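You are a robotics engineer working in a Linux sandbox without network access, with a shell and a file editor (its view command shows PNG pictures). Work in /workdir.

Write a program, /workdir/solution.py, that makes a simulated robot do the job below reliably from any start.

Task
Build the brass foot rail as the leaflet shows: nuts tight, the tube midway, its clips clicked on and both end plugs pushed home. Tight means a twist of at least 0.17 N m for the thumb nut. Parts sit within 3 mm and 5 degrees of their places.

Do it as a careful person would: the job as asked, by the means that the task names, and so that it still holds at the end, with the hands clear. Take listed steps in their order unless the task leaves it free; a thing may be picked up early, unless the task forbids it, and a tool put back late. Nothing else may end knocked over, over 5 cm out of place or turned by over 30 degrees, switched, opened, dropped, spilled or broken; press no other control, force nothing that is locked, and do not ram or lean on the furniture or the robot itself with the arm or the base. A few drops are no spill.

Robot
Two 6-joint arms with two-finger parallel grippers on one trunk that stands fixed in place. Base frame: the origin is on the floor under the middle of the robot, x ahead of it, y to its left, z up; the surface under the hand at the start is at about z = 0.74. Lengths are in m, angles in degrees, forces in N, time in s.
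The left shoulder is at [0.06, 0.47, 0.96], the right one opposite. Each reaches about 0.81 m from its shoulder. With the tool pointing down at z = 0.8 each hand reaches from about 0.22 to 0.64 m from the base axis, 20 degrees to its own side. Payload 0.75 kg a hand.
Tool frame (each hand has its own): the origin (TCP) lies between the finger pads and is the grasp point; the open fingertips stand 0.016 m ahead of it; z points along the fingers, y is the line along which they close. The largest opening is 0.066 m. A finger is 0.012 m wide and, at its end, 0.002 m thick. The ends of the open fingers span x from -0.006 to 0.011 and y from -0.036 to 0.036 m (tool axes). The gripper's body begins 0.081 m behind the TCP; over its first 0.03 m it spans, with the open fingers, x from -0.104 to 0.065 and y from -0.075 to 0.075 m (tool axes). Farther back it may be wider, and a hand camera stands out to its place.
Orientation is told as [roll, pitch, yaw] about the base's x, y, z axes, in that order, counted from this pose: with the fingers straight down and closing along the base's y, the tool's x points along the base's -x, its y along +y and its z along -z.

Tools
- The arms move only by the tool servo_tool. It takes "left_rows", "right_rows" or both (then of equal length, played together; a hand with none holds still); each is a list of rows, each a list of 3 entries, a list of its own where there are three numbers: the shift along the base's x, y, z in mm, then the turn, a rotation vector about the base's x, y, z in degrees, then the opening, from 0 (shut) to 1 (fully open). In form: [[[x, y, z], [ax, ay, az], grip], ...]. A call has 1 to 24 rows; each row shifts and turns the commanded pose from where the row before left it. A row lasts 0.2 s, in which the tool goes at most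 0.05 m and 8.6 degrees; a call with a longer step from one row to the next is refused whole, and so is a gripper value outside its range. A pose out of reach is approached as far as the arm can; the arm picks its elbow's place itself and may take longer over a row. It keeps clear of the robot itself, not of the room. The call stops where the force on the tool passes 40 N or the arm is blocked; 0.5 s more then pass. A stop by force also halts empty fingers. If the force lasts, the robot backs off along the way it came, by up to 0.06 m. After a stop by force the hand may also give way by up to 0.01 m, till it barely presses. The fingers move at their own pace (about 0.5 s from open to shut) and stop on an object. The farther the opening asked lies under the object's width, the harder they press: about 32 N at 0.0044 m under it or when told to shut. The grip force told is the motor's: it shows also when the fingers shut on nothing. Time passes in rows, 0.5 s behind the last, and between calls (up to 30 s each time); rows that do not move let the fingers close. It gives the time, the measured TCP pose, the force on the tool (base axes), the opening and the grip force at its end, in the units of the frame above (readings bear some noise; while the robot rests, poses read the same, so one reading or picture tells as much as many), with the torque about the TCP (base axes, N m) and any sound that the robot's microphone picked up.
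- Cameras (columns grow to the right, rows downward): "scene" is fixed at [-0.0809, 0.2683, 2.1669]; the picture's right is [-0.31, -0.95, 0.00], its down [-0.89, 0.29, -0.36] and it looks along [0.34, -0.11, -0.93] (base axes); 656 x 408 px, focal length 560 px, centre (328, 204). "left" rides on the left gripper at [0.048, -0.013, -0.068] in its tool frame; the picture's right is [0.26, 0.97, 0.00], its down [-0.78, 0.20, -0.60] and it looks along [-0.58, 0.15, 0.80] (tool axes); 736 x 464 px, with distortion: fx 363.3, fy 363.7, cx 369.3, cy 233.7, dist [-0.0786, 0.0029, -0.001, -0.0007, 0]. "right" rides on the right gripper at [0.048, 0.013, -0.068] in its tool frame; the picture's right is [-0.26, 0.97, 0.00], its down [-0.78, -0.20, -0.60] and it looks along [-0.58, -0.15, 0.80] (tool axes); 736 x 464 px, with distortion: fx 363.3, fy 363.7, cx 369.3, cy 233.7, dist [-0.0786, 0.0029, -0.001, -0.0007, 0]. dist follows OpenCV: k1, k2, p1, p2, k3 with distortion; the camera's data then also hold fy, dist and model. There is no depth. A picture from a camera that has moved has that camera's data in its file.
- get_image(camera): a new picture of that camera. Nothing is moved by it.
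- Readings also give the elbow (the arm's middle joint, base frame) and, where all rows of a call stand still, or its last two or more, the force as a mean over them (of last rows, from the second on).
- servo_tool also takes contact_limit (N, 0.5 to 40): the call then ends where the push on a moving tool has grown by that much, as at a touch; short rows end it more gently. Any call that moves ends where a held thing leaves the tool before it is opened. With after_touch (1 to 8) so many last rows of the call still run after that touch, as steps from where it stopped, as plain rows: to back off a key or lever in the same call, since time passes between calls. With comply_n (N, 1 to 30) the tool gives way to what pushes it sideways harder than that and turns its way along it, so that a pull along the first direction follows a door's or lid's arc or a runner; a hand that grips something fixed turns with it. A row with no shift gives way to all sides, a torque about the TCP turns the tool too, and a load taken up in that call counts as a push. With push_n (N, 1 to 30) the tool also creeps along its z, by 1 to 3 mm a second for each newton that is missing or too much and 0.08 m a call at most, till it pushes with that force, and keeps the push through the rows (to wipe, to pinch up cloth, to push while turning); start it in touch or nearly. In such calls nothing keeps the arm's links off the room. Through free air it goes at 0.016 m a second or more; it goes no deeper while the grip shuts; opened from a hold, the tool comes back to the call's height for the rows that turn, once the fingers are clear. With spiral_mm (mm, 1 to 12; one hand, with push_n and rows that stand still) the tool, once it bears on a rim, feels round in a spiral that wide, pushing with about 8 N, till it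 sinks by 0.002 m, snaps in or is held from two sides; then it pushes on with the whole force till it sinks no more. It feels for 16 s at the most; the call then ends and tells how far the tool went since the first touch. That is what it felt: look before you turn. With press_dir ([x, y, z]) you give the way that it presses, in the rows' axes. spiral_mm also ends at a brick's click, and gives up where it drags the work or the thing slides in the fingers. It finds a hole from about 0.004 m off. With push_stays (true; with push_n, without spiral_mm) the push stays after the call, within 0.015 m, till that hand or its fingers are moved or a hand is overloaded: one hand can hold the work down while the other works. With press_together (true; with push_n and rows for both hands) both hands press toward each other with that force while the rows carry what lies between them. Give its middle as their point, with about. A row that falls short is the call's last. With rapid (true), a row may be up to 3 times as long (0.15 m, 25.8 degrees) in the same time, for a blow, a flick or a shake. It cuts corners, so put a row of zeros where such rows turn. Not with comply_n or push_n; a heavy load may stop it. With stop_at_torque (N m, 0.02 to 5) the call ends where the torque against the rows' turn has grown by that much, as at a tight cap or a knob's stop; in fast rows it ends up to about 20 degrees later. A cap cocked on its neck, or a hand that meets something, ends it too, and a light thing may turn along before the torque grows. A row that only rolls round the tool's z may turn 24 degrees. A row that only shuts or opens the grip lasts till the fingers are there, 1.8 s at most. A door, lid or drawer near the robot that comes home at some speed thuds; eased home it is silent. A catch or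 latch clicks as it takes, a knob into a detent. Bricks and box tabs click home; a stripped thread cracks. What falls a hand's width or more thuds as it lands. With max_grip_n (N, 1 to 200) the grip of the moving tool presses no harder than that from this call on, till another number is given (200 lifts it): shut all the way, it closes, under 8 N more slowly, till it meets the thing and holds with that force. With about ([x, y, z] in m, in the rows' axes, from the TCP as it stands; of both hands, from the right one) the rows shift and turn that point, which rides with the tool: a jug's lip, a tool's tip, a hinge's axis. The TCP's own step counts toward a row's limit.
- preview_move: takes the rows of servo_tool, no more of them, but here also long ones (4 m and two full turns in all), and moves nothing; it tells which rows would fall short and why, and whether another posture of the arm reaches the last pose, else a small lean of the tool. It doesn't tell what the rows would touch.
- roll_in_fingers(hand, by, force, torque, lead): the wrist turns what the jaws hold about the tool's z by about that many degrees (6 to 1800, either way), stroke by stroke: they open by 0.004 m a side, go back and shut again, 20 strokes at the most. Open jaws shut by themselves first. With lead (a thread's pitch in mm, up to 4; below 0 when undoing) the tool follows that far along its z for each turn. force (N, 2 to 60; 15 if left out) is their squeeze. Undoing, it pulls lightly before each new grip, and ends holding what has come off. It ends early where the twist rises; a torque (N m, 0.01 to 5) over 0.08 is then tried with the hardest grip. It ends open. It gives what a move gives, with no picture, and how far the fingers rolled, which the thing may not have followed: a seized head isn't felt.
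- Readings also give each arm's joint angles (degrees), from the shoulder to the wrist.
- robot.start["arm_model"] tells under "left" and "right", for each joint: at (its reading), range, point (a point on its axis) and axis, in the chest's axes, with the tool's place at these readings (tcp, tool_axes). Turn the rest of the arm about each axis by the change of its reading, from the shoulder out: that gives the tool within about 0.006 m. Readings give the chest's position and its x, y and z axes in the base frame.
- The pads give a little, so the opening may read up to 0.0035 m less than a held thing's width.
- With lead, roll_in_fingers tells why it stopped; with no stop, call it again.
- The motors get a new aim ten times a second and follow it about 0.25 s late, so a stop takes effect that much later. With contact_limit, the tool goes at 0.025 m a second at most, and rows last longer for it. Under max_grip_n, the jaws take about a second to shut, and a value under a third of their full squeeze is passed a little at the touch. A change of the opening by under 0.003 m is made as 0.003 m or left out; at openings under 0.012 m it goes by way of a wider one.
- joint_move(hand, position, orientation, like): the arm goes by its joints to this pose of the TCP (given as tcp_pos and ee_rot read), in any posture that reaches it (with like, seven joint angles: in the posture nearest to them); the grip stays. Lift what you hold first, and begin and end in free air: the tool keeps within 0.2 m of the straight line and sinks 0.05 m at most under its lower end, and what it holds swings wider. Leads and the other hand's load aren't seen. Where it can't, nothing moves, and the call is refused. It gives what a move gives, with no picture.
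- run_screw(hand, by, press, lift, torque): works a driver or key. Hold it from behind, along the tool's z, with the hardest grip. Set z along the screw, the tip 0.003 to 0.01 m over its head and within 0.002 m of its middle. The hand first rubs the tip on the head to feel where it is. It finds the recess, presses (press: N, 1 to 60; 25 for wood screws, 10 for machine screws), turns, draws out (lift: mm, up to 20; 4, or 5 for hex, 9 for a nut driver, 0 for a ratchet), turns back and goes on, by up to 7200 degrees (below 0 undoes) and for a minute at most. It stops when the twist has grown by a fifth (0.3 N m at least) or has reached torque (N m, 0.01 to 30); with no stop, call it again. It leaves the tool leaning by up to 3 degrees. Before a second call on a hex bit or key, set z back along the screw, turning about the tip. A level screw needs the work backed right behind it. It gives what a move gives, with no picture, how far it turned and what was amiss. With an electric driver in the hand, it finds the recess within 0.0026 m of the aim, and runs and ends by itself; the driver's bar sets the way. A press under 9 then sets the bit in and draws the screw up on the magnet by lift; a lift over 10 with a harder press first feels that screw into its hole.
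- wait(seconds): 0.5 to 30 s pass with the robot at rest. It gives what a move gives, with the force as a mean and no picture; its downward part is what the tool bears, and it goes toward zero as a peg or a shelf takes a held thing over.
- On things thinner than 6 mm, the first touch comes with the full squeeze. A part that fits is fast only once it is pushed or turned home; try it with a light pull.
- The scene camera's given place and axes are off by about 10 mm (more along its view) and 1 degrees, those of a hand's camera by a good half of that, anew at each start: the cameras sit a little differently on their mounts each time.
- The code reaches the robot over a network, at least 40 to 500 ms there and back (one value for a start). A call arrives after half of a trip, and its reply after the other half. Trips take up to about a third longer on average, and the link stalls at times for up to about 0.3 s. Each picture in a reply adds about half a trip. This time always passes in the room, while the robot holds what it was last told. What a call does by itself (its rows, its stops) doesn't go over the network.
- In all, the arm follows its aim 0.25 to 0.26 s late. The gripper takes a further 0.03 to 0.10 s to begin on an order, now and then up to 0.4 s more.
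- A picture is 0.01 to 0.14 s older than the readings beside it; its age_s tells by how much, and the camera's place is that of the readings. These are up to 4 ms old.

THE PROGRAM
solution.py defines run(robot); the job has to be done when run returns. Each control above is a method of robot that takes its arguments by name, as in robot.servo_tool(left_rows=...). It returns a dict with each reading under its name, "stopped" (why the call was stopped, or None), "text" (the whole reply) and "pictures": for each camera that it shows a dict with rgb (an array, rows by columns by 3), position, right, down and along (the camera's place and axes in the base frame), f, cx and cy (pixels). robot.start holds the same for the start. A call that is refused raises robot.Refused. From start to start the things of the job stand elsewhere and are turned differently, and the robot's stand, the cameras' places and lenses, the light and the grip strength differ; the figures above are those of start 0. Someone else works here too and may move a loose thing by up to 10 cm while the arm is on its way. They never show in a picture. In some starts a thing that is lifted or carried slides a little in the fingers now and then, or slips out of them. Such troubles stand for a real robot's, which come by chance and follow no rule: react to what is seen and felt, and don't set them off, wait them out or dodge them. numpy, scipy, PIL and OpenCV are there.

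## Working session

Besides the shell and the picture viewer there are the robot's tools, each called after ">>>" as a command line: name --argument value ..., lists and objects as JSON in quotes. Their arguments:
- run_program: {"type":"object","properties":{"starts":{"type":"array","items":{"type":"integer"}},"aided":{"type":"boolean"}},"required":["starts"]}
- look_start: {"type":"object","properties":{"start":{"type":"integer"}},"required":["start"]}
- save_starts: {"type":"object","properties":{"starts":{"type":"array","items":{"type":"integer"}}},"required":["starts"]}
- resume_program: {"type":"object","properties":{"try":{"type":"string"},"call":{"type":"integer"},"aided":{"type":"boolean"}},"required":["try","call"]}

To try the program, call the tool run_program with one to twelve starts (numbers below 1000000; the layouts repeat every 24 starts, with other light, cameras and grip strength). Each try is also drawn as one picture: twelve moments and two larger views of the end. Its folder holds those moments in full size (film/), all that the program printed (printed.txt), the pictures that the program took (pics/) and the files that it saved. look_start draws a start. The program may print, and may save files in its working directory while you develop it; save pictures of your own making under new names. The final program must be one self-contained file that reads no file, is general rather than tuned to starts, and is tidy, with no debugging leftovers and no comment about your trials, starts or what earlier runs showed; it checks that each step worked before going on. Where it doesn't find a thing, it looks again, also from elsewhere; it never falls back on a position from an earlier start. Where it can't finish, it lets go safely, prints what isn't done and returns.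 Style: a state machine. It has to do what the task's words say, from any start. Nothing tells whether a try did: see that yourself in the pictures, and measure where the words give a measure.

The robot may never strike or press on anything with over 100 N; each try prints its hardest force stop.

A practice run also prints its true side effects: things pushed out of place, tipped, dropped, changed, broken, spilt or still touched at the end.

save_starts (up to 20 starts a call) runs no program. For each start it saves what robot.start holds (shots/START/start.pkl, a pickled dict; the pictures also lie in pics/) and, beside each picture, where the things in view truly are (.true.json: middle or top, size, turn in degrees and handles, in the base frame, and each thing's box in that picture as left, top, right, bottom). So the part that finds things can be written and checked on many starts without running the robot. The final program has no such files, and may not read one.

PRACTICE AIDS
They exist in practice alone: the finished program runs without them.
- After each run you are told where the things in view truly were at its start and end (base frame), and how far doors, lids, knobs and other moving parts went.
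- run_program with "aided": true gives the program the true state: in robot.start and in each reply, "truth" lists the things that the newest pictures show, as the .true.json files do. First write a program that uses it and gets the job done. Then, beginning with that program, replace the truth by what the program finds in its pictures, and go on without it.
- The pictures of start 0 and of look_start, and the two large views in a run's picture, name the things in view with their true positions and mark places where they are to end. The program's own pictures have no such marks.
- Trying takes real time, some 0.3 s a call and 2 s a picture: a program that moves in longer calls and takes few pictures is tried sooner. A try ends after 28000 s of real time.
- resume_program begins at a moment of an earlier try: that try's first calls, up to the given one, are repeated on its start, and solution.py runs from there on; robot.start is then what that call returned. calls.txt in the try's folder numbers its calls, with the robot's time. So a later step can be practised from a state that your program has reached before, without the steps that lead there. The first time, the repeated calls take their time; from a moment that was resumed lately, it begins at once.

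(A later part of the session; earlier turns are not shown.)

```bash
cd /workdir; cat src/55_plan.py src/60_carry.py src/70_nuts.py; cat dev/aided.py dev/rec.py dev/build.py
```

```text
# ---------------------------------------------------------------- choosing grasps

PAD = np.array([3.2, 0, 9]) * MM


class Hold:
    """A way to hold a part: the pads' place on it, the line of closing, and the tool's lean about that line."""

    def __init__(self, point, closing, width, lean, cost=0.0, beyond=0.0):
        R = np.c_[np.cross(closing, -EZ), closing, -EZ] @ turn(EY * lean * DEG)
        self.tool = pose(np.array(point) * MM - R @ (PAD + EZ * beyond * MM), R)
        self.point, self.lean, self.width = np.array(point) * MM, lean, width * MM
        self.opening = min(self.width + 0.018, Arm.OPENING)
        self.cost = cost + (lean / 45) ** 2 if abs(lean) < 60 else cost + 2


def holds_for(kind, upright=True):
    leans = (0, 12, -12, 24, -24, 33, -33, 40, -40, 46, -46, -51) if upright else range(-180, 180, 15)
    places = {"block": [((x, 0, 10), EY, 50, abs(x) / 40, 0) for x in (0, 20, -20, 40, -40)],
              "bracket": [((0, 0, 30.5), EX, 23.6, 0, 0)],
              "clip": [((0, 0, 14), EY, 56, 0, 0), ((0, 0, 9.7), EX, 23.6, 0.5, 23.7)],
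              "plug": [((0, 0, 31), EY, 38, 0, 0)],
              "nut": [((0, 0, 8.5), EY, 21.6, 0, 0)]}[kind]
    return [Hold(point, closing, width, lean, cost, beyond) for point, closing, width, cost, beyond in places for lean in leans]


def likenesses(kind):
    """The turns that leave a part looking as it was."""
    return [pose(R=turn(EZ * a * DEG)) for a in range(0, 360, 15 if kind in ("plug", "nut") else 180)]


def backed(T, distance):
    return shifted(T, -T[:3, 2] * distance)


def crowding(room, poses, width):
    """A cost for the hand's nearness to things at these poses; infinite if it would touch."""
    fingers = min(room.finger_gap(T, width, table=False) for T in poses)
    body = min(room.body_gap(T) for T in poses)
    if fingers < 2 * MM or body < 0:
        return np.inf
    return 2 * max(1 - fingers / 0.008, 0) + max(1 - body / 0.012, 0)


def best_reach(arm, room, kind, T_part, hold, opening=None, rise=0.05):
    """The cheapest tool pose, and its cost, by which an arm holds a part that has this pose."""
    options = []
    for like in likenesses(kind):
        T = T_part @ like @ hold.tool
        cost = strain(arm, T)
        if cost < np.inf and carry(T, FINGER_SKIN[:12])[:, 2].min() > TABLE_Z - MM:
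            options.append((cost + 0.3 * (strain(arm, shifted(T, EZ * rise)) + strain(arm, backed(T, 0.055))), T))
    best = np.inf, None
    for cost, T in sorted(options, key=lambda option: option[0]):
        if cost >= best[0]:
            break
        sweep = [T, backed(T, 0.012), backed(T, 0.025), backed(T, 0.05), shifted(T, EZ * 0.02)]
        cost += crowding(room, sweep[:1], opening or hold.opening)
        if cost < best[0]:
            cost += crowding(room, sweep[1:], opening or hold.opening) / 2
            best = min(best, (cost, T), key=lambda option: option[0])
    return best


class Leg:
    """One carry: the arm, its hold, the tool's pose at the grasp, and where the part is put down, if not fitted."""

    def __init__(self, cost, arm, hold, grasp, rest=None):
        self.cost, self.arm, self.hold, self.grasp, self.rest = cost, arm, hold, grasp, rest


def plan_leg(rig, part, finish):
    """The next carry of a part toward its place; finish(arm, hold) is the cost of fitting it so held."""
    room, kind = rig.room(part), part.kind
    upright = part.T[2, 2] > 0.9
    grasps, endings = [], []
    for arm in rig.arms:
        for hold in holds_for(kind, upright):
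            cost, T = best_reach(arm, room, kind, part.T, hold)
            if cost < np.inf:
                grasps.append(Leg(cost + hold.cost, arm, hold, T))
    direct = [Leg(leg.cost + finish(leg.arm, leg.hold), leg.arm, leg.hold, leg.grasp) for leg in grasps]
    best = min(direct, key=lambda leg: leg.cost, default=None)
    if best is None or best.cost < 5:
        return best
    for arm in rig.arms:
        endings += [Leg(finish(arm, hold) + hold.cost, arm, hold, None) for hold in holds_for(kind)]
    grasps = sorted(grasps, key=lambda leg: leg.cost)[:8]
    endings = sorted((leg for leg in endings if leg.cost < np.inf), key=lambda leg: leg.cost)[:8]
    found = 0
    for rest in resting_places(rig, part, room, grasps[0].arm, endings[0].arm) if endings else ():
        least = [min(itertools.chain([(np.inf, None)], (
            (leg.cost + best_reach(leg.arm, room, kind, rest, leg.hold)[0], leg) for leg in legs)),
            key=lambda option: option[0]) for legs in (grasps, endings)]
        cost, leg = 3 + least[0][0] + least[1][0], least[0][1]
        if cost < best.cost:
            best = Leg(cost, leg.arm, leg.hold, leg.grasp, rest)
        found += cost < np.inf
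        if found >= 12:
            break
    return best if best.cost < np.inf else None


def resting_places(rig, part, room, giver, taker):
    """Free poses on the table or the board's middle, those first that both arms reach best."""
    spots = [np.array([x, y, TABLE_Z]) for x in np.arange(0.25, 0.66, 0.025) for y in np.arange(-0.45, 0.46, 0.03)]
    spots += [carry(rig.board.T, (0, y, 0.02)) for y in (-0.02, 0.02)]

    def awkwardness(spot):
        far = [norm((spot - arm.linkage.shoulder)[:2]) for arm in (giver, taker)]
        return sum(((d - 0.45) / 0.15) ** 2 for d in far) + 0.2 * norm(spot - part.p)

    hull = part.shape.hull * [1, 1, 0]
    for spot in sorted(spots, key=awkwardness)[:160]:
        for yaw in (0,) if part.kind in ("plug", "nut") else range(0, 180, 30):
            rest = flat_pose(*spot, yaw * DEG)
            points = carry(rest, hull)
            if points[:, 0].min() > 0.225 and room.gap_to(points + EZ * 0.012, table=False) > 0.0115:
                yield rest


# ---------------------------------------------------------------- picking up and putting down

def flattened(T, z):
    """The pose, lying level on a surface, that is nearest to T."""
    level = turn(np.cross(T[:3, 2], EZ)) @ T[:3, :3]
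    return flat_pose(T[0, 3], T[1, 3], z, yaw_of(pose(R=level)))


def park_pose(arm):
    return pose((0.26, arm.side * 0.44, 1.04), turn(EZ * arm.side * 20 * DEG) @ TOOL_DOWN)


def make_way(rig, arm):
    """Takes an arm to its own side of the table."""
    if norm(arm.p - park_pose(arm)[:3, 3]) > 0.03:
        rig.travel({arm: park_pose(arm)}, rest=0)


def grasp(rig, part, leg):
    arm, hold = leg.arm, leg.hold
    make_way(rig, rig.other(arm))
    relation = inv(part.T) @ leg.grasp
    rig.travel({arm: backed(leg.grasp, 0.055)}, grip=1.0)
    part.loosen([1, 1, 0, 0, 0, 0 if part.kind in ("plug", "nut") else 1])
    found = rig.measure(rig.picture(arm), [part])[0]
    log('grasp', part.kind, arm.name, 'lean', hold.lean, hold.point / MM, 'found', found, 'shift', gap(leg.grasp, part.T @ relation) / U)
    T = part.T @ relation
    rig.glide(arm, backed(T, 0.022), grip=hold.opening / arm.OPENING)
    rig.settle({arm: backed(T, 0.022)}, (1.5, 1.5, 2.5), tries=3)
    rig.glide(arm, shifted(T, EZ * 0.5 * MM))
    rig.settle({arm: shifted(T, EZ * 0.5 * MM)}, (1, 1, 1), tries=4)
    log('  at', gap(T, arm.T) / U)
    rig.set_grip(arm, 0)
    log('  width', arm.width, gap(T, arm.T) / U)
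    if abs(arm.width + 0.0015 - hold.width) > 0.005:
        rig.set_grip(arm, hold.opening)
        rig.glide(arm, backed(arm.T, 0.05))
        raise Trouble("the grasp missed")
    local = inv(relation)
    local[[0, 2], 3] = (inv(arm.T) @ part.T)[[0, 2], 3]
    part.put(local, [1.2, 0.5, 1.2, 1.5, 2.5, 1.0], arm)
    arm.held, arm.hold = part, hold
    rig.glide(arm, shifted(arm.T, EZ * 0.05), rest=2)


def check_hold(rig, arm, others=()):
    """Measures how the part sits in the fingers."""
    part = arm.held
    part.loosen([1.5, 0.2, 1.5, 0.7, 3, 0.7])
    before = part.local
    found = rig.measure(rig.picture(arm), [part, *others])
    log('  hold', np.round(found, 2), gap(before, part.local) / U, 'width', arm.width)
    return found[0]


def tool_for(arm, T_part):
    """The tool's pose that gives the held part this pose."""
    return T_part @ inv(arm.held.local)


def nearest_likeness(arm, T_part, like_tool):
    """Of the equal poses of the held part, that for which the tool is turned most as in like_tool."""
    return min((T_part @ like for like in likenesses(arm.held.kind)),
               key=lambda T: norm(gap(tool_for(arm, T), like_tool)[3:]))


def release(rig, arm, T_part, spread, parent=None, width=None):
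    part = arm.held
    rig.set_grip(arm, width or arm.hold.opening)
    arm.held = None
    part.put(T_part if parent is None else inv(parent.T) @ T_part, spread, parent)


def put_down(rig, arm, rest):
    part = arm.held
    planned = best_reach(arm, rig.room(), part.kind, rest, arm.hold)[1]
    rest = nearest_likeness(arm, rest, planned)
    above = shifted(tool_for(arm, rest), EZ * 0.03)
    rig.travel({arm: above})
    check_hold(rig, arm)
    T = tool_for(arm, rest)
    rig.settle({arm: shifted(T, EZ * 0.012)}, (2, 2, 2), tries=2)
    rig.glide(arm, T, push=-1.5 * EZ, rest=1, speed=0.15)
    log('put down', gap(rest, part.T) / U, arm.force)
    release(rig, arm, flattened(part.T, rest[2, 3]), [2, 2, 0.2, 0.1, 0.1, 2])
    rig.glide(arm, backed(arm.T, 0.06), rest=2)
    log('  seen', rig.measure(rig.picture(arm), [part]), gap(rest, part.T) / U)


def fetch(rig, part, finish):
    """Carries the part till an arm holds it in a way that serves for fitting it."""
    for _ in range(4):
        t0 = time.process_time()
        leg = plan_leg(rig, part, finish)
        if leg is None:
            raise Trouble(f"no way to take the {part.kind}")
        log('plan', part.kind, leg.arm.name, round(leg.cost, 2), None if leg.rest is None else (leg.rest[:3, 3] * 1e3, yaw_of(leg.rest) / DEG), 'time', round(time.process_time() - t0, 1))
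        grasp(rig, part, leg)
        if leg.rest is None:
            return leg.arm
        put_down(rig, leg.arm, leg.rest)
    raise Trouble(f"the {part.kind} could not be handed over")



# ---------------------------------------------------------------- turning the nuts

BLOCK_Z, BRACKET_Z, PLATE_Z, THREAD_Z, STUD_Z = 0.0223, 0.0407, 0.0454, 0.052, 0.060
STROKE_OPENING = 0.0275


class Stroke:
    """A clockwise turn of the hand about a stud, from one bearing to another."""

    def __init__(self, cost, arm, hold, first, last):
        self.cost, self.arm, self.hold, self.first, self.last = cost, arm, hold, first, last

    def poses(self, seat, pace):
        count = 2 + int((self.last - self.first) / pace)
        return [seat @ pose(R=turn(-EZ * a)) @ self.hold.tool for a in np.linspace(self.first, self.last, count)]


def plan_stroke(rig, nut, seat):
    """The longest stroke, with room to spare, that an arm can make round a nut on its seat."""
    room, step = rig.room(nut), 3 * DEG
    best = Stroke(np.inf, None, None, 0, 0)
    for lean in sorted(range(-60, 61, 6), key=abs):
        if best.cost < 1 + (lean / 40) ** 2:
            break
        hold = Hold((0, 0, 9.2 + min(abs(lean), 30) / 15), EY, 21.6, lean)
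        poses = [seat @ pose(R=turn(-EZ * i * step)) @ hold.tool for i in range(120)]
        for arm in rig.arms:
            costs, rolls = np.array([strain(arm, T) for T in poses]) / 2, np.zeros(120)
            for i in np.flatnonzero(costs < np.inf):
                upper = carry(poses[i], (FINGER_SKIN + FINGER_SIDE * STROKE_OPENING / 2)[FINGER_SKIN[:, 2] < 0])
                spare = min(room.gap_to(upper), room.body_gap(poses[i]) + 0.004)
                costs[i] += max(1 - spare / 0.004, 0) ** 2 * 4 if spare > -0.003 else np.inf
                rolls[i] = arm.joints_for(poses[i])[5]
            costs[np.abs(rolls - np.roll(rolls, 1)) > 4] = np.inf
            for count in range(4, 56):
                spans = costs[(np.arange(120)[:, None] + np.arange(count + 1)) % 120]
                total = 50 / count + 0.5 * (spans.mean(1) + spans.max(1)) + (lean / 40) ** 2
                if total.min() < best.cost:
                    best = Stroke(total.min(), arm, hold, total.argmin() * step, (total.argmin() + count) * step)
    if best.arm is None:
        raise Trouble("no hand has room to turn the nut")
    return best
import time
U = np.repeat([MM, DEG], 3)
KIND={'oak block':'block','rail bracket':'bracket','brass tube':'tube','end plug':'plug','thumb nut':'nut','saddle clip':'clip'}
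def truepose(t):
    k=KIND[t['name']]
    return flat_pose(t['centre'][0],t['centre'][1],t['foot_top_z'][0],t['yaw']*DEG+(np.pi/2 if k=='tube' else 0))
def save_state(rig,name):
    import pickle
    r=rig.robot; rig.robot=None; rep=rig.reply; rig.reply={k:v for k,v in rep.items() if k!='pictures'}
    if hasattr(rig.model,'outlines'): del rig.model.outlines
    def enc(o):
        if isinstance(o,Frame): return ('F',[id(f) for f in frames].index(id(o)))
        if isinstance(o,Shape): return ('S',[k for k,s in SHAPES.items() if s is o][0]) if any(s is o for s in SHAPES.values()) else ('O','Shape',enc(o.__dict__))
        if isinstance(o,Model): return ('M',)
        if isinstance(o,(list,tuple)): return ('L',type(o).__name__,[enc(i) for i in o])
        if isinstance(o,dict): return ('D',[(enc(k),enc(v)) for k,v in o.items()])
        if type(o).__name__ in ('Hold','Linkage','Lag'): return ('O',type(o).__name__,enc(o.__dict__))
        return ('V',o)
    frames=[rig.scene_camera]+rig.parts+rig.obstacles+[f for a in rig.arms for f in [a,a.camera]+a.fingers]
    pickle.dump(dict(x=rig.model.x,P=rig.model.P,frames=[(type(f).__name__,enc(f.__dict__)) for f in frames],rig=enc(rig.__dict__),call=r.n),open(f'state_{name}.pkl','wb'))
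    rig.robot=r; log('SAVED',name,'call',r.n)
def load_state(robot,blob):
    import pickle,base64,zlib
    d=pickle.loads(zlib.decompress(base64.b85decode(blob))); M=Model(); M.x,M.P=d['x'],d['P']
    frames=[object.__new__(globals()[n]) for n,_ in d['frames']]
    def dec(e):
        if e[0]=='F': return frames[e[1]]
        if e[0]=='S': return SHAPES[e[1]]
        if e[0]=='M': return M
        if e[0]=='L': return {'list':list,'tuple':tuple}[e[1]](dec(i) for i in e[2])
        if e[0]=='D': return {dec(k):dec(v) for k,v in e[1]}
        if e[0]=='O':
            o=object.__new__(globals()[e[1]]); o.__dict__.update(dec(e[2])); return o
        return e[1]
    for f,(_,e) in zip(frames,d['frames']): f.__dict__.update(dec(e))
    rig=object.__new__(Rig); rig.__dict__.update(dec(d['rig'])); rig.robot=robot; robot.n=d['call']
    for a in rig.arms:
        if not hasattr(a,'lag'): a.lag=Lag(); a.weight=0.0
    return rig
def calibrate_fingers(rig,arm):
    for w in (.066,.04,.02):
        if w<.066: rig.set_grip(arm,w)
        f=rig.measure(rig.picture(arm),arm.fingers)
    log('mount',arm.name,np.round(f,2),rig.model.x[arm.camera.index]/U)
    rig.set_grip(arm,.066)
def aided_start(robot):
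    rig=Rig(robot)
    for a in rig.arms: rig.anchor(a)
    rig.travel({a:pose((.3,a.side*.42,1.0),turn(EY*15*DEG)@TOOL_DOWN) for a in rig.arms})
    TR={tuple(t['centre']):t for t in robot.start['truth']}
    for a in rig.arms:
        calibrate_fingers(rig,a); TR.update({tuple(t['centre']):t for t in robot.truth})
    rig.picture(); TR.update({tuple(t['centre']):t for t in robot.truth})
    for t in TR.values():
        if t['name'] in KIND:
            p=Part(rig.model,KIND[t['name']]); p.put(truepose(t),[.4,.4,.1,.05,.05,0 if p.kind in('nut','plug') else .4]); rig.parts.append(p)
    tube=[p for p in rig.parts if p.kind=='tube'][0]; tube.loosen([0,3,0,0,0,0])
    rig.board=b=Part(rig.model,'board'); b.put(flat_pose(tube.p[0]+.18,tube.p[1],TABLE_Z,np.pi/2),[3,6,.1,.02,.02,.3]); rig.parts.append(b)
    for a in rig.arms:
        for yaw,lean,dy in ((0,10,.16),(-70*a.side,20,.12),(60*a.side,-10,.2)):
            R=turn(EZ*yaw*DEG)@TOOL_DOWN@turn(EY*lean*DEG); ray=R@unit(a.mount[:3,:3]@[0,-.25,1]); T=pose(b.p+[0,a.side*dy,.02]-ray*.27-R@a.mount[:3,3],R)
            while a.linkage.stretch(T)>.58: T=shifted(T,unit(a.linkage.shoulder-T[:3,3])*.01)
            rig.travel({a:T}); pic=rig.picture(a); f=rig.measure(pic,[b])
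            log('cal',a.name,np.round(f,2),rig.model.x[a.index[6:15]]/np.r_[[DEG]*6,[MM]*3],b.p*1e3)
        make_way(rig,a)
    return rig
def near(rig,kind,x,y): return min((p for p in rig.parts if p.kind==kind),key=lambda p:np.hypot(p.p[0]-x,p.p[1]-y))
def truth_of(rig,kind):
    return [(t['centre'],t['yaw'],t.get('tilt'),t['foot_top_z']) for t in rig.robot.truth if KIND.get(t['name'])==kind]


# ---- dev recorder
import pickle as _pk, time as _time, traceback as _tb
_logf = open('log.txt', 'w')
def log(*a):
    with np.printoptions(suppress=True, linewidth=220, precision=2):
        _logf.write(' '.join(str(x) for x in a) + '\n'); _logf.flush()
print = log
class Rec:
    def __init__(s, robot):
        s._r = robot; s.start = robot.start; s.Refused = robot.Refused; s._f = open('rec.pkl', 'wb'); s.n = 0; s.truth = None
        s._put('start', {}, robot.start)
    def _put(s, n, a, r):
        r = dict(r); s.truth = r.get('truth', s.truth)
        if 'pictures' in r: r['pictures'] = {c: {k: v for k, v in p.items() if k != 'rgb'} for c, p in r['pictures'].items()}
        _pk.dump((n, a, r), s._f); s._f.flush()
    def __getattr__(s, n):
        def f(**a):
            s.n += 1
            try: r = getattr(s._r, n)(**a)
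            except s.Refused as e:
                log('REFUSED', n, e); s._put(n, a, {'refused': str(e)}); raise
            s._put(n, a, r); return r
        return f
    def note(s, **a): _pk.dump(('note', a, {}), s._f)
_run = run
def run(robot):
    try: _run(Rec(robot))
    except Exception:
        log(_tb.format_exc()); raise
# build.py final | build.py [state=runs/.../state_x.pkl] exp.py ...
import sys,glob,zlib,base64
parts=[open(f).read() for f in sorted(glob.glob('/workdir/src/*.py'))]
if sys.argv[1:]!=['final']:
    parts.append(open('/workdir/dev/aided.py').read())
    for a in sys.argv[1:]:
        if a.startswith('state='): parts.append('STATE=%r\n'%base64.b85encode(zlib.compress(open(a[6:],'rb').read())))
        else: parts.append(open(a).read())
    parts.append(open('/workdir/dev/rec.py').read())
open('/workdir/solution.py','w').write(''.join(parts))
```

```bash
cd /workdir; for f in e2 e3 e5 e6 e7 e8 e9 e14; do echo "#### $f"; cat dev/$f.py; done
```

```text
#### e2
def nut_truth(rig,xy):
    return [(t['centre'],t['yaw'],t['tilt']) for t in rig.robot.truth if t['name']=='thumb nut' and np.hypot(t['centre'][0]-xy[0],t['centre'][1]-xy[1])<.02]
def run(robot):
    rig=load_state(robot,STATE); R=rig.right
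    for p in rig.parts:
        if p.parent is rig.board: p.base[2,3]+=.0023; rig.model.x[p.index[2]]=0
    make_way(rig,rig.left)
    T=pose(carry(rig.board.T,(-.135,0,.0427+.033+.0152)),turn(EZ*90*DEG)@TOOL_DOWN); T=shifted(T,-T[:3,0]*.004)
    rig.travel({R:shifted(T,EZ*.04)},grip=0); rig.glide(R,shifted(T,EZ*.004),rest=1)
    for f in (3,10,20,28):
        rig.glide(R,T,push=-EZ*f,rest=2,speed=.2); log('press',f,gap(T,R.T)/U,R.force,rig.reply['text'][-100:])
    rig.picture(R); log(truth_of(rig,'bracket'),truth_of(rig,'block'))
    rig.glide(R,shifted(T,EZ*.05))
    nut=near(rig,'nut',.386,-.043); goal=lambda h: rig.board.T@pose((-.185,0,h))
    room=rig.room(nut)
    finish=lambda arm,hold: best_reach(arm,room,'nut',goal(.046),hold,.03)[0]+abs(hold.lean)
    arm=fetch(rig,nut,finish)
    planned=best_reach(arm,room,'nut',goal(.046),arm.hold,.03)[1]
    like=inv(goal(.046))@nearest_likeness(arm,goal(.046),planned)
    at=lambda h: tool_for(arm,goal(h)@like)
    br=near(rig,'bracket',.46,-.116)
    rig.travel({arm:at(.085)}); check_hold(rig,arm,[rig.board,br])
    rig.glide(arm,at(.068),rest=2); check_hold(rig,arm,[rig.board,br]); log('local',nut.local[:3,3]/MM,turn_of(nut.local[:3,:3]@TOOL_DOWN)/DEG)
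    ok=rig.settle({arm:at(.063)},(.5,.5,1.5),point=nut.local[:3,3]); log('settled',ok,gap(goal(0)@like,nut.T)/U,arm.force)
    save_state(rig,'f')
    for h in (.059,.057,.055):
        rig.glide(arm,at(h),push=-EZ*1,speed=.15,rest=1); log('down',h,gap(goal(0)@like,nut.T)/U,arm.force,rig.reply['text'][-100:])
    rig.picture(arm); log(nut_truth(rig,goal(0)[:2,3]))
    save_state(rig,'g')
    for i in range(3):
        r=rig.take(robot.roll_in_fingers(hand=arm.name,by=360,force=15,lead=1.0)); log(r['text']); log(gap(goal(0)@like,nut.T)/U)
        rig.picture(arm); log(nut_truth(rig,goal(0)[:2,3]))
#### e3
def nut_truth(rig,xy):
    return [(t['centre'],t['yaw'],t['tilt']) for t in rig.robot.truth if t['name']=='thumb nut' and np.hypot(t['centre'][0]-xy[0],t['centre'][1]-xy[1])<.02]
def run(robot):
    rig=load_state(robot,STATE); arm=rig.right; nut=arm.held
    seat=rig.board.T@pose((-.185,0,PLATE_Z))
    release(rig,arm,shifted(seat,EZ*.0066),[.2,.2,.5,0,0,0],rig.board,STROKE_OPENING)
    k=plan_stroke(rig,nut,seat); log(k.arm.name,k.hold.lean,k.first/DEG,k.last/DEG)
    P=k.poses(seat,16*DEG); rig.glide(arm,shifted(arm.T,EZ*.02)); rig.travel({arm:shifted(P[0],EZ*.025)}); rig.glide(arm,shifted(P[0],EZ*.002),rest=1)
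    def show(tag,T,pic=True):
        if pic: rig.picture(arm)
        log(tag,gap(T,arm.T)/U,'lag',(arm.command-arm.q)[3:]/DEG,'w',arm.width,'F',arm.force,'M',arm.torque,nut_truth(rig,seat[:2,3]) if pic else '',[l for l in rig.reply['text'].split('\n') if l.split(':')[0] in ('sound','stopped','heard')],[x for x in rig.reply if not x.startswith(('left','right','chest','clock','text','stopped','pictures','truth'))])
    for n in range(18):
        h=max(0,.002*(1-n/10)); C=[shifted(T,EZ*h) for T in P]
        rig.settle({arm:C[0]},(1.2,1.2,1.2),point=PAD,tries=3); show('start',C[0],False)
        rig.play({arm:[(arm.command,0)]+rig.line(arm,C[1:],0,-EZ*1,rest=1,pace=17*DEG)},rapid=True); show(f'end {n}',C[-1],n%4==0 or n>11)
        if n==12: save_state(rig,'h')
        o=STROKE_OPENING/arm.OPENING
        rig.play({arm:[(arm.command_for(arm.joints_for(C[-1])),o)]*2+rig.line(arm,C[-2::-1],o,rest=1,pace=17*DEG)},rapid=True)
#### e5
def nut_truth(rig,xy):
    return [(t['yaw']) for t in rig.robot.truth if t['name']=='thumb nut' and np.hypot(t['centre'][0]-xy[0],t['centre'][1]-xy[1])<.02]
def run(robot):
    rig=load_state(robot,STATE); arm=rig.right; nut=near(rig,'nut',.46,-.165)
    seat=rig.board.T@pose((-.185,0,PLATE_Z)); k=plan_stroke(rig,nut,seat)
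    at=lambda a: seat@pose(R=turn(-EZ*(k.first+a*DEG)))@k.hold.tool
    def show(tag,T,pic=True):
        if pic: rig.picture(arm)
        log(tag,gap(T,arm.T)[[0,1,2,5]]/U[[0,1,2,5]],'lag',(arm.command-arm.q)[5:]/DEG,'w',arm.width,'M',arm.torque[2],nut_truth(rig,seat[:2,3]) if pic else '',rig.reply['stopped'],rig.reply['right_grasp_force'])
    def back(a):
        o=STROKE_OPENING/arm.OPENING; now=[x for x in range(0,166)]; cur=min(now,key=lambda x:norm(gap(at(x),arm.T)[3:]))
        rig.play({arm:[(arm.command,o)]*2+rig.line(arm,[at(x) for x in np.linspace(cur,a,8)[1:]],o,rest=1,pace=17*DEG)},rapid=True); rig.settle({arm:at(a)},(1,1,1),point=PAD,tries=3); rig.set_grip(arm,0)
    back(20)
    for a in list(range(26,140,6)):
        rig.glide(arm,at(a),rest=1); show(a,at(a),a%12==2 or 60<a<120)
    for lim,sp in ((.15,.5),(.2,.25),(.25,.25),(.3,.25),(.2,.5)):
        back(60); st=rig.play({arm:rig.line(arm,[at(a) for a in range(65,101,5)],rest=1)},sp,stop_at_torque=lim); show(f'lim {lim}',at(60))
#### e6
def say(rig): return [l for l in rig.reply['text'].split('\n') if not l.startswith(('left','right','chest','clock'))]
def lag(a): return (a.q-a.command-a.lag.expected(a.linkage.weight_moments(a.q),0))[:5]/DEG
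def tube_grasps(rig,tube,seat):
    room=rig.room(tube); out={}
    for arm in rig.arms:
        best=np.inf,None
        for roll in range(0,51,10):
            for lean in (0,10,20,30):
                R=turn(-EY*roll*DEG)@turn(EZ*-arm.side*90*DEG)@TOOL_DOWN@turn(-EY*lean*DEG)
                Ts=[pose(carry(B,(0,0,.019))+EY*arm.side*.188-R@[.0032,0,.005],R) for B in (tube.T,seat)]
                c=sum(strain(arm,T)+strain(arm,shifted(T,EZ*.035)) for T in Ts)+(roll/45)**2+(lean/30)**2
                if c<best[0]: c+=crowding(room,Ts,.056)
                if c<best[0]: best=c,Ts[0],roll,lean
        out[arm]=best[1]; log(arm.name,best[0],best[2:])
    return out
def run(robot):
    rig=load_state(robot,STATE); L,R=rig.arms
    for p in rig.parts:
        if p.parent is rig.board: p.base[2,3]+=.0023; rig.model.x[p.index[2]]=0
    tube=near(rig,'tube',0,0); seat=lambda: rig.board.T@pose((0,0,BRACKET_Z+.052-.019))
    brs=[near(rig,'bracket',.46,a.side*.135) for a in rig.arms]
    G=tube_grasps(rig,tube,seat()); rel={a:inv(tube.T)@G[a] for a in G}
    rig.travel({a:backed(G[a],.06) for a in G},grip=1.0)
    for a in G: log('see',rig.measure(rig.picture(a),[tube]),tube.p/MM)
    log(truth_of(rig,'tube'))
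    G={a:tube.T@rel[a] for a in G}
    rig.glide_all({a:backed(G[a],.03) for a in G},grip=.9); log(rig.settle({a:backed(G[a],.03) for a in G},(1.5,1.5,2.5),tries=3))
    rig.glide_all(G); log('at',[gap(G[a],a.T)/U for a in G]); log(rig.settle(G,(1,1,1.2),tries=3))
    rig.set_grip(rig.arms,0); log('w',L.width,R.width,[gap(G[a],a.T)/U for a in G])
    G={a:a.T for a in G}; P0=tube.T
    up=lambda d: {a:shifted(G[a],d) for a in G}
    rig.glide_all(up(EZ*.03),pushes={a:0*EZ for a in G}); log('lift',[(gap(G[a],a.T)/U,lag(a),a.force) for a in G],say(rig))
    rig.glide_all(up(EZ*.02),pushes={a:0*EZ for a in G}); log('down',[(gap(G[a],a.T)/U,lag(a),a.force) for a in G])
    for a in G:
        J=a.give(a.q,EZ)-a.give(a.q); a.weight=max(0,-float(((a.q-a.command_for(a.q)*0-a.command)-a.lag.expected(a.linkage.weight_moments(a.q),np.array([0,1,0,0,0,0])))[1]/J[1])); log('weight',a.weight)
    d=seat()[:3,3]-P0[:3,3]
    rig.glide_all(up(EZ*(d[2]+.035))); log('up',[gap(G[a],a.T)/U for a in G],d/MM)
    rig.glide_all(up(d+EZ*.03),rest=2); log('over',[gap(up(d+EZ*.03)[a],a.T)/U for a in G])
    went=np.mean([a.p-G[a][:3,3] for a in G],0); tube.put(shifted(P0,went),[2,2,2,.4,0,.4])
    for a,b in zip(rig.arms,brs): log('see',rig.measure(rig.picture(a),[tube,b,rig.board]),gap(seat(),tube.T)/U,truth_of(rig,'tube'))
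    fix=lambda a: carry(seat(),(a.side*.188,0,.019))-carry(tube.T,(a.side*.188*np.sign(tube.T[1,0]),0,.019))
    G={a:shifted(a.T,fix(a)) for a in G}
    rig.glide_all(up(EZ*.012)); log(rig.settle(up(EZ*.012),(1,.8,2),tries=4,turn_slack=2),[gap(G[a],a.T)/U for a in G])
    for a in G: a.weight/=2
    rig.glide_all(G,pushes={a:-EZ for a in G},speed=.2); log('in',[(gap(G[a],a.T)/U,a.force) for a in G],say(rig))
    for a in G: a.weight=0
    rig.set_grip(rig.arms,.056); rig.glide_all({a:backed(a.T,.05) for a in G},rest=2)
    tube.put(inv(rig.board.T)@seat(),[2,.5,1,.0,.1,.1],rig.board)
    for a,b in zip(rig.arms,brs): log('see',rig.measure(rig.picture(a),[tube,b,rig.board]),gap(seat(),tube.T)/U,truth_of(rig,'tube'))
    log(truth_of(rig,'bracket'),rig.board.p); log([a.lag.x.T/DEG for a in G])
    save_state(rig,'t')
#### e7
def say(rig): return [l for l in rig.reply['text'].split('\n') if l and not l.startswith(('left','right','chest','clock'))]
def clip_on(rig,clip,br,tag):
    tube=near(rig,'tube',0,0)
    goal=lambda h: br.T@pose((0,0,.052-.0097+h))
    room=rig.room(clip,tube,br)
    finish=lambda arm,hold: best_reach(arm,room,'clip',goal(0),hold)[0]+hold.cost
    arm=fetch(rig,clip,finish)
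    planned=best_reach(arm,room,'clip',goal(0),arm.hold)[1]
    like=inv(goal(0))@nearest_likeness(arm,goal(0),planned)
    at=lambda h: tool_for(arm,goal(h)@like)
    err=lambda: gap(goal(0)@like,clip.T)/U
    rig.travel({arm:at(.045)}); check_hold(rig,arm,[br,tube,rig.board])
    rig.glide(arm,at(.02),rest=2); check_hold(rig,arm,[br,tube,rig.board]); log('local',clip.local[:3,3]/MM,turn_of(clip.local[:3,:3]@TOOL_DOWN)/DEG,truth_of(rig,'clip'))
    ok=rig.settle({arm:at(.013)},(.5,.5,1.5),point=clip.local[:3,3]); log('settled',ok,err(),arm.force)
    save_state(rig,tag)
    for h,f in ((.008,0),(.004,0),(0,0),(0,3),(0,6),(0,10),(0,14),(0,18),(0,22),(0,26)):
        rig.glide(arm,at(h),push=-EZ*f,speed=.15,rest=2); log('down',h,f,err(),arm.force,arm.width,say(rig))
        if f in (3,14,26): rig.picture(arm); log(truth_of(rig,'clip'))
    rig.glide(arm,arm.T,push=0*EZ)
    check_hold(rig,arm,[br,tube]); log(err())
    release(rig,arm,goal(0)@like,[.5,.5,2,1,1,1],rig.board)
    rig.glide(arm,backed(arm.T,.05),rest=2); log('seen',rig.measure(rig.picture(arm),[clip,br,tube]),err(),truth_of(rig,'clip'))
def run(robot):
    rig=load_state(robot,STATE); L,R=rig.arms
    clip_on(rig,near(rig,'clip',.562,.336),near(rig,'bracket',.46,.155),'u'); save_state(rig,'v')
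#### e8
def say(rig): return [l for l in rig.reply['text'].split('\n') if l and not l.startswith(('left','right','chest','clock'))]
def clip_on(rig,clip,br,tag):
    tube=near(rig,'tube',0,0)
    goal=lambda h: br.T@pose((0,0,.052-.0097+h))
    room=rig.room(clip,tube,br)
    finish=lambda arm,hold: best_reach(arm,room,'clip',goal(0),hold)[0]+hold.cost+(2 if hold.width>.03 else 0)
    arm=fetch(rig,clip,finish)
    planned=best_reach(arm,room,'clip',goal(0),arm.hold)[1]
    like=inv(goal(0))@nearest_likeness(arm,goal(0),planned)
    at=lambda h: tool_for(arm,goal(h)@like)
    err=lambda: gap(goal(0)@like,clip.T)/U
    rig.travel({arm:at(.045)}); check_hold(rig,arm,[br,tube,rig.board])
    rig.glide(arm,at(.02),rest=2); check_hold(rig,arm,[br,tube,rig.board]); log('local',clip.local[:3,3]/MM,turn_of(clip.local[:3,:3]@TOOL_DOWN)/DEG,truth_of(rig,'clip'))
    ok=rig.settle({arm:at(.013)},(.7,.7,1.5),point=clip.local[:3,3]); log('settled',ok,err(),arm.force)
    for h,f in ((.006,0),(0.001,1)):
        rig.glide(arm,at(h),push=-EZ*f,speed=.15,rest=2); log('down',h,f,err(),arm.force,arm.width,say(rig))
    release(rig,arm,goal(0.001)@like,[.5,.5,1,1,1,1],rig.board)
    T=arm.T; rig.glide(arm,backed(T,.03),rest=2); log('seen',rig.measure(rig.picture(arm),[clip,br,tube]),err(),truth_of(rig,'clip'))
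    top=carry(clip.T,(0,0,.0343)); P=pose(top-T[:3,:3]@[.004,0,.0152],T[:3,:3])
    rig.set_grip(arm,0); rig.glide(arm,shifted(P,EZ*.005)); log(gap(P,arm.T)/U)
    for f in (1,6,10,14,18,22):
        rig.glide(arm,P,push=-EZ*f,speed=.15,rest=2); log('press',f,gap(P,arm.T)/U,arm.force,say(rig),rig.reply.get('heard'))
        if say(rig): break
    rig.glide(arm,shifted(P,EZ*.04),grip=1,rest=2); log('seen',rig.measure(rig.picture(arm),[clip,br,tube]),err(),truth_of(rig,'clip'))
def plug_in(rig,plug,side):
    tube=near(rig,'tube',0,0); out=tube.T[:3,0]*np.sign(tube.T[1,0])*side
    def goal(d):
        out=tube.T[:3,0]*np.sign(tube.T[1,0])*side
        return pose(carry(tube.T,(0,0,.019))+out*(.22-.0267+d),np.c_[EX,np.cross(out,EX),out])
    room=rig.room(plug,tube)
    finish=lambda arm,hold: best_reach(arm,room,'plug',goal(0),hold,rise=0.03)[0]+hold.cost
    arm=fetch(rig,plug,finish)
    planned=best_reach(arm,room,'plug',goal(0),arm.hold,rise=0.03)[1]; log('planned',planned,arm.joints_for(planned)/DEG)
    like=inv(goal(0))@nearest_likeness(arm,goal(0),planned)
    at=lambda d: tool_for(arm,goal(d)@like)
    err=lambda: gap(goal(0)@like,plug.T)/U
    br=near(rig,'bracket',.46,side*.135)
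    check_hold(rig,arm)
    rig.travel({arm:at(.06)}); check_hold(rig,arm,[tube,br]); log(err(),truth_of(rig,'plug'),truth_of(rig,'tube'))
    rig.glide(arm,at(.038),rest=2); check_hold(rig,arm,[tube,br]);  log(err(),truth_of(rig,'plug'),plug.p)
    ok=rig.settle({arm:at(.031)},(.8,1.5,.8),point=plug.local[:3,3]); log('settled',ok,err(),arm.force)
    save_state(rig,'x')
    for d,f in ((.022,0),(.014,0),(.006,0),(0,0),(0,2),(0,4),(0,6),(0,8),(0,10),(0,13),(0,16)):
        rig.glide(arm,at(d),push=-out*f,speed=.15,rest=2); log('in',d,f,err(),arm.force,(arm.command-arm.q)/DEG,say(rig))
        if f in (2,8,16) or say(rig) or err()[1]*side<-4: rig.picture(arm); log(truth_of(rig,'plug'),truth_of(rig,'tube'))
        if err()[1]*side<-4: break
    rig.glide(arm,arm.T,push=0*EZ); log(err())
    release(rig,arm,goal(0)@like,[.5,2,.5,1,1,1],rig.board); rig.glide(arm,backed(arm.T,.04),rest=2); rig.picture(arm); log(truth_of(rig,'plug'),truth_of(rig,'tube'))
def run(robot):
    rig=load_state(robot,STATE); L,R=rig.arms
    clip_on(rig,near(rig,'clip',.449,.285),near(rig,'bracket',.46,-.115),'u'); save_state(rig,'w')
    plug_in(rig,near(rig,'plug',.315,-.42),-1); save_state(rig,'y')
#### e9
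def say(rig): return rig.reply.get('heard'),rig.reply['stopped']
def socket(tube,side,d):
    out=tube.T[:3,0]*np.sign(tube.T[1,0])*side
    return pose(carry(tube.T,(0,0,.019))+out*(.22-.0267+d),np.c_[unit(np.cross(np.cross(out,EX),out)),unit(np.cross(out,EX)),out])
def plug_in(rig,plug,side):
    tube=near(rig,'tube',0,0); goal=lambda d: socket(tube,side,d); out=goal(0)[:3,2]
    room=rig.room(plug,tube)
    finish=lambda arm,hold: best_reach(arm,room,'plug',goal(0),hold,rise=0.03)[0]+hold.cost
    arm=fetch(rig,plug,finish)
    planned=best_reach(arm,room,'plug',goal(0),arm.hold,rise=0.03)[1]; log('planned',arm.joints_for(planned)/DEG)
    like=inv(goal(0))@nearest_likeness(arm,goal(0),planned)
    at=lambda d: tool_for(arm,goal(d)@like)
    err=lambda: gap(goal(0)@like,plug.T)/U
    br=near(rig,'bracket',.46,side*.135)
    rig.travel({arm:at(.06)}); check_hold(rig,arm,[tube,br]); log(err(),truth_of(rig,'plug'),truth_of(rig,'tube'),tube.p/MM)
    rig.glide(arm,at(.038),rest=2); check_hold(rig,arm,[tube,br]);  log(err(),truth_of(rig,'plug'),tube.p/MM)
    ok=rig.settle({arm:at(.031)},(.8,1.5,.8),point=plug.local[:3,3]); log('settled',ok,err(),arm.force)
    for d,f in ((.018,0),(.005,0)):
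        rig.glide(arm,at(d),push=-out*f,speed=.15,rest=2); log('in',d,f,err(),arm.force,say(rig))
    release(rig,arm,goal(.0062)@like,[1,2,1,2,2,2],rig.board); rig.glide(arm,backed(arm.T,.04),rest=2); rig.picture(arm); log(truth_of(rig,'plug'),truth_of(rig,'tube'))
def run(robot):
    rig=load_state(robot,STATE); L,R=rig.arms; tube=near(rig,'tube',0,0); pr=near(rig,'plug',.46,-.2); pl=near(rig,'plug',.499,-.29)
    tube.put(inv(rig.board.T)@shifted(tube.T,EY*.0095),[1,.2,.2,0,.05,.05],rig.board); pr.put(inv(rig.board.T)@socket(tube,-1,.0062),[1,1,1,2,2,2],rig.board)
    plug_in(rig,pl,1); save_state(rig,'z')
    room=rig.room(tube,pl,pr); P={}
    for a,p in ((L,pl),(R,pr)):
        o=[(best_reach(a,room,'plug',socket(tube,a.side,.0062),h,.001,rise=.02),h) for h in [Hold((0,0,45),EY,0,l,abs(l)/20,6.2) for l in (0,8,-8,16,-16,24,-24)]]
        (c,T),h=min(o,key=lambda o:o[0][0]+o[1].cost); P[a]=T; log(a.name,c,h.lean,a.joints_for(T)/DEG)
    out={a:socket(tube,a.side,0)[:3,2] for a in P}; rel={a:inv(socket(tube,a.side,0))@P[a] for a in P}
    rig.travel({a:shifted(P[a],out[a]*.035) for a in P},grip=0)
    tube.loosen([2,0,0,0,0,0])
    for a,p in ((L,pl),(R,pr)):
        p.loosen([2,0,0,0,0,0]); log('see',rig.measure(rig.picture(a),[p,tube,near(rig,'bracket',.46,a.side*.135),near(rig,'clip',.46,a.side*.135)]),tube.p/MM,gap(socket(tube,a.side,0),p.T)[:3]/MM,truth_of(rig,'plug'),truth_of(rig,'tube'))
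    P={a:socket(tube,a.side,0)@rel[a] for a in P}
    rig.glide_all({a:shifted(P[a],out[a]*.004) for a in P}); log(rig.settle({a:shifted(P[a],out[a]*.004) for a in P},(1,1.5,1),tries=3),[gap(P[a],a.T)/U for a in P])
    n=0
    for f in (1,3,6,9,12,15,18,21,24,27):
        rig.glide_all(P,pushes={a:-out[a]*f for a in P},speed=.25,rest=2); log('press',f,[gap(P[a],a.T)/U for a in P],L.force,R.force,say(rig))
        n+=bool(rig.reply.get('heard'))
        if rig.reply['stopped'] or max(norm(gap(P[a],a.T)[:3]) for a in P)>.016 or n>=2: break
    rig.picture(L); log(truth_of(rig,'plug'),truth_of(rig,'tube')); rig.picture(R); log(truth_of(rig,'plug'),truth_of(rig,'tube'))
    rig.glide_all({a:a.T for a in P},pushes={a:0*EZ for a in P},speed=.25); log([gap(P[a],a.T)/U for a in P])
    rig.glide_all({a:shifted(P[a],out[a]*.03) for a in P},rest=2)
    tube.loosen([4,0,0,0,0,0])
    for a,p in ((L,pl),(R,pr)):
        p.put(inv(tube.T)@socket(tube,a.side,0),[2,.1,.1,.1,.1,.1],tube); log('see',rig.measure(rig.picture(a),[p,tube,near(rig,'bracket',.46,a.side*.135),near(rig,'clip',.46,a.side*.135)]),tube.p/MM,gap(socket(tube,a.side,0),p.T)[:3]/MM,truth_of(rig,'plug'),truth_of(rig,'tube'))
    save_state(rig,'p')
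#### e14
def say(rig): return rig.reply.get('heard'),rig.reply['stopped']
def socket(tube,side,d):
    out=tube.T[:3,0]*np.sign(tube.T[1,0])*side
    return pose(carry(tube.T,(0,0,.019))+out*(.22-.0267+d),np.c_[unit(np.cross(np.cross(out,EX),out)),unit(np.cross(out,EX)),out])
def ys(rig): return [t['centre'][1] for t in rig.robot.truth if 'plug' in t['name'] or 'tube' in t['name']]
def seams(rig,tube):
    G={}
    for a in rig.arms:
        R=TOOL_DOWN@turn(EY*10*DEG); ray=R@unit(a.mount[:3,:3]@[0,-.1,1]); p=carry(socket(tube,a.side,0),(0,0,.0267))
        G[a]=pose(p-ray*.135-R@a.mount[:3,3],R)
    rig.travel(G,grip=1.0)
    for a in G: rig.picture(a); log(ys(rig))
def pull(rig,tube,who):
    L,R=rig.arms; plugs=[p for p in rig.parts if p.kind=='plug']
    room=rig.room(tube,*plugs); P={a:best_reach(a,room,'plug',socket(tube,a.side,0),Hold((0,0,36 if a is who else 12),EY,38,0),rise=.02)[1] for a in rig.arms}
    out={a:socket(tube,a.side,0)[:3,2] for a in P}
    rig.travel({a:shifted(P[a],out[a]*(.03 if a is who else .05)) for a in P},grip=.85)
    rig.glide_all(P); log(rig.settle(P,(1,1,1),tries=3)); rig.set_grip(rig.arms,0); log('pull',who.name,'w',L.width,R.width,[gap(P[a],a.T)[:3]/MM for a in P])
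    P={a:a.T for a in P}
    for f in (4,8,0):
        rig.glide_all(P,pushes={a:out[a]*f for a in P},speed=.25,rest=3); d=sum(gap(P[a],a.T)[:3]@out[a] for a in P)/MM
        log('f',f,'apart %.2f'%d,L.force,R.force,say(rig))
        if d>2: rig.picture(who); log(ys(rig)); rig.glide_all(P,pushes={a:-out[a]*3 for a in P},speed=.25,rest=3); break
    rig.set_grip(rig.arms,.056); rig.glide_all({a:shifted(P[a],out[a]*(.03 if a is who else .05)) for a in P})
def tips(rig,tube):
    plugs=[p for p in rig.parts if p.kind=='plug']; room=rig.room(tube,*plugs)
    P={a:best_reach(a,room,'plug',socket(tube,a.side,0),Hold((0,0,45),EY,0,0,0,8.3),.001,rise=.02)[1] for a in rig.arms}
    out={a:socket(tube,a.side,0)[:3,2] for a in P}
    rig.travel({a:shifted(P[a],out[a]*.02) for a in P},grip=0)
    rig.glide_all({a:shifted(P[a],out[a]*.005) for a in P}); rig.settle({a:shifted(P[a],out[a]*.005) for a in P},(1,1.5,1),tries=3)
    rig.glide_all(P,pushes={a:-out[a]*3 for a in P},speed=.25,rest=2); log('touch',[gap(P[a],a.T)[:3]/MM for a in P])
    return P,out
def run(robot):
    rig=load_state(robot,STATE); L,R=rig.arms; tube=near(rig,'tube',0,0)
    tube.base=shifted(tube.base,EX*-.0006)
    for a in rig.arms: rig.anchor(a)
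    P,out=tips(rig,tube); y0=np.mean([a.p[1] for a in P]); want=rig.board.p[1]-tube.p[1]; log('want',want)
    extra=0
    for i in range(5):
        rig.glide_all({a:shifted(P[a],EY*(want+extra)) for a in P},pushes={a:-out[a]*4 for a in P},speed=.15,rest=2)
        miss=want-(np.mean([a.p[1] for a in P])-y0); log('shift',miss/MM,[gap(P[a],a.T)[:3]/MM for a in P],L.force,R.force)
        if abs(miss)<.0006: break
        extra+=miss
    P={a:a.T for a in P}
    for f in (6,10,14,18,22,25):
        rig.glide_all(P,pushes={a:-out[a]*f for a in P},speed=.25,rest=3); log('press',f,[gap(P[a],a.T)[:3]/MM for a in P],L.force,R.force,say(rig))
    rig.picture(L); log(ys(rig))
    rig.glide_all(P,pushes={a:0*EZ for a in P},speed=.25)
    rig.glide_all({a:shifted(a.T,out[a]*.03) for a in P},pushes={a:0*EZ for a in P}); log([gap(P[a],a.T)/U for a in P])
    for a in P: rig.anchor(a)
    rig.picture(R); y=[t['centre'][1] for t in rig.robot.truth if 'tube' in t['name']]; log(ys(rig))
    if y: tube.base=shifted(tube.base,EX*(y[0]-tube.p[1]))
    pull(rig,tube,R); pull(rig,tube,L)
```

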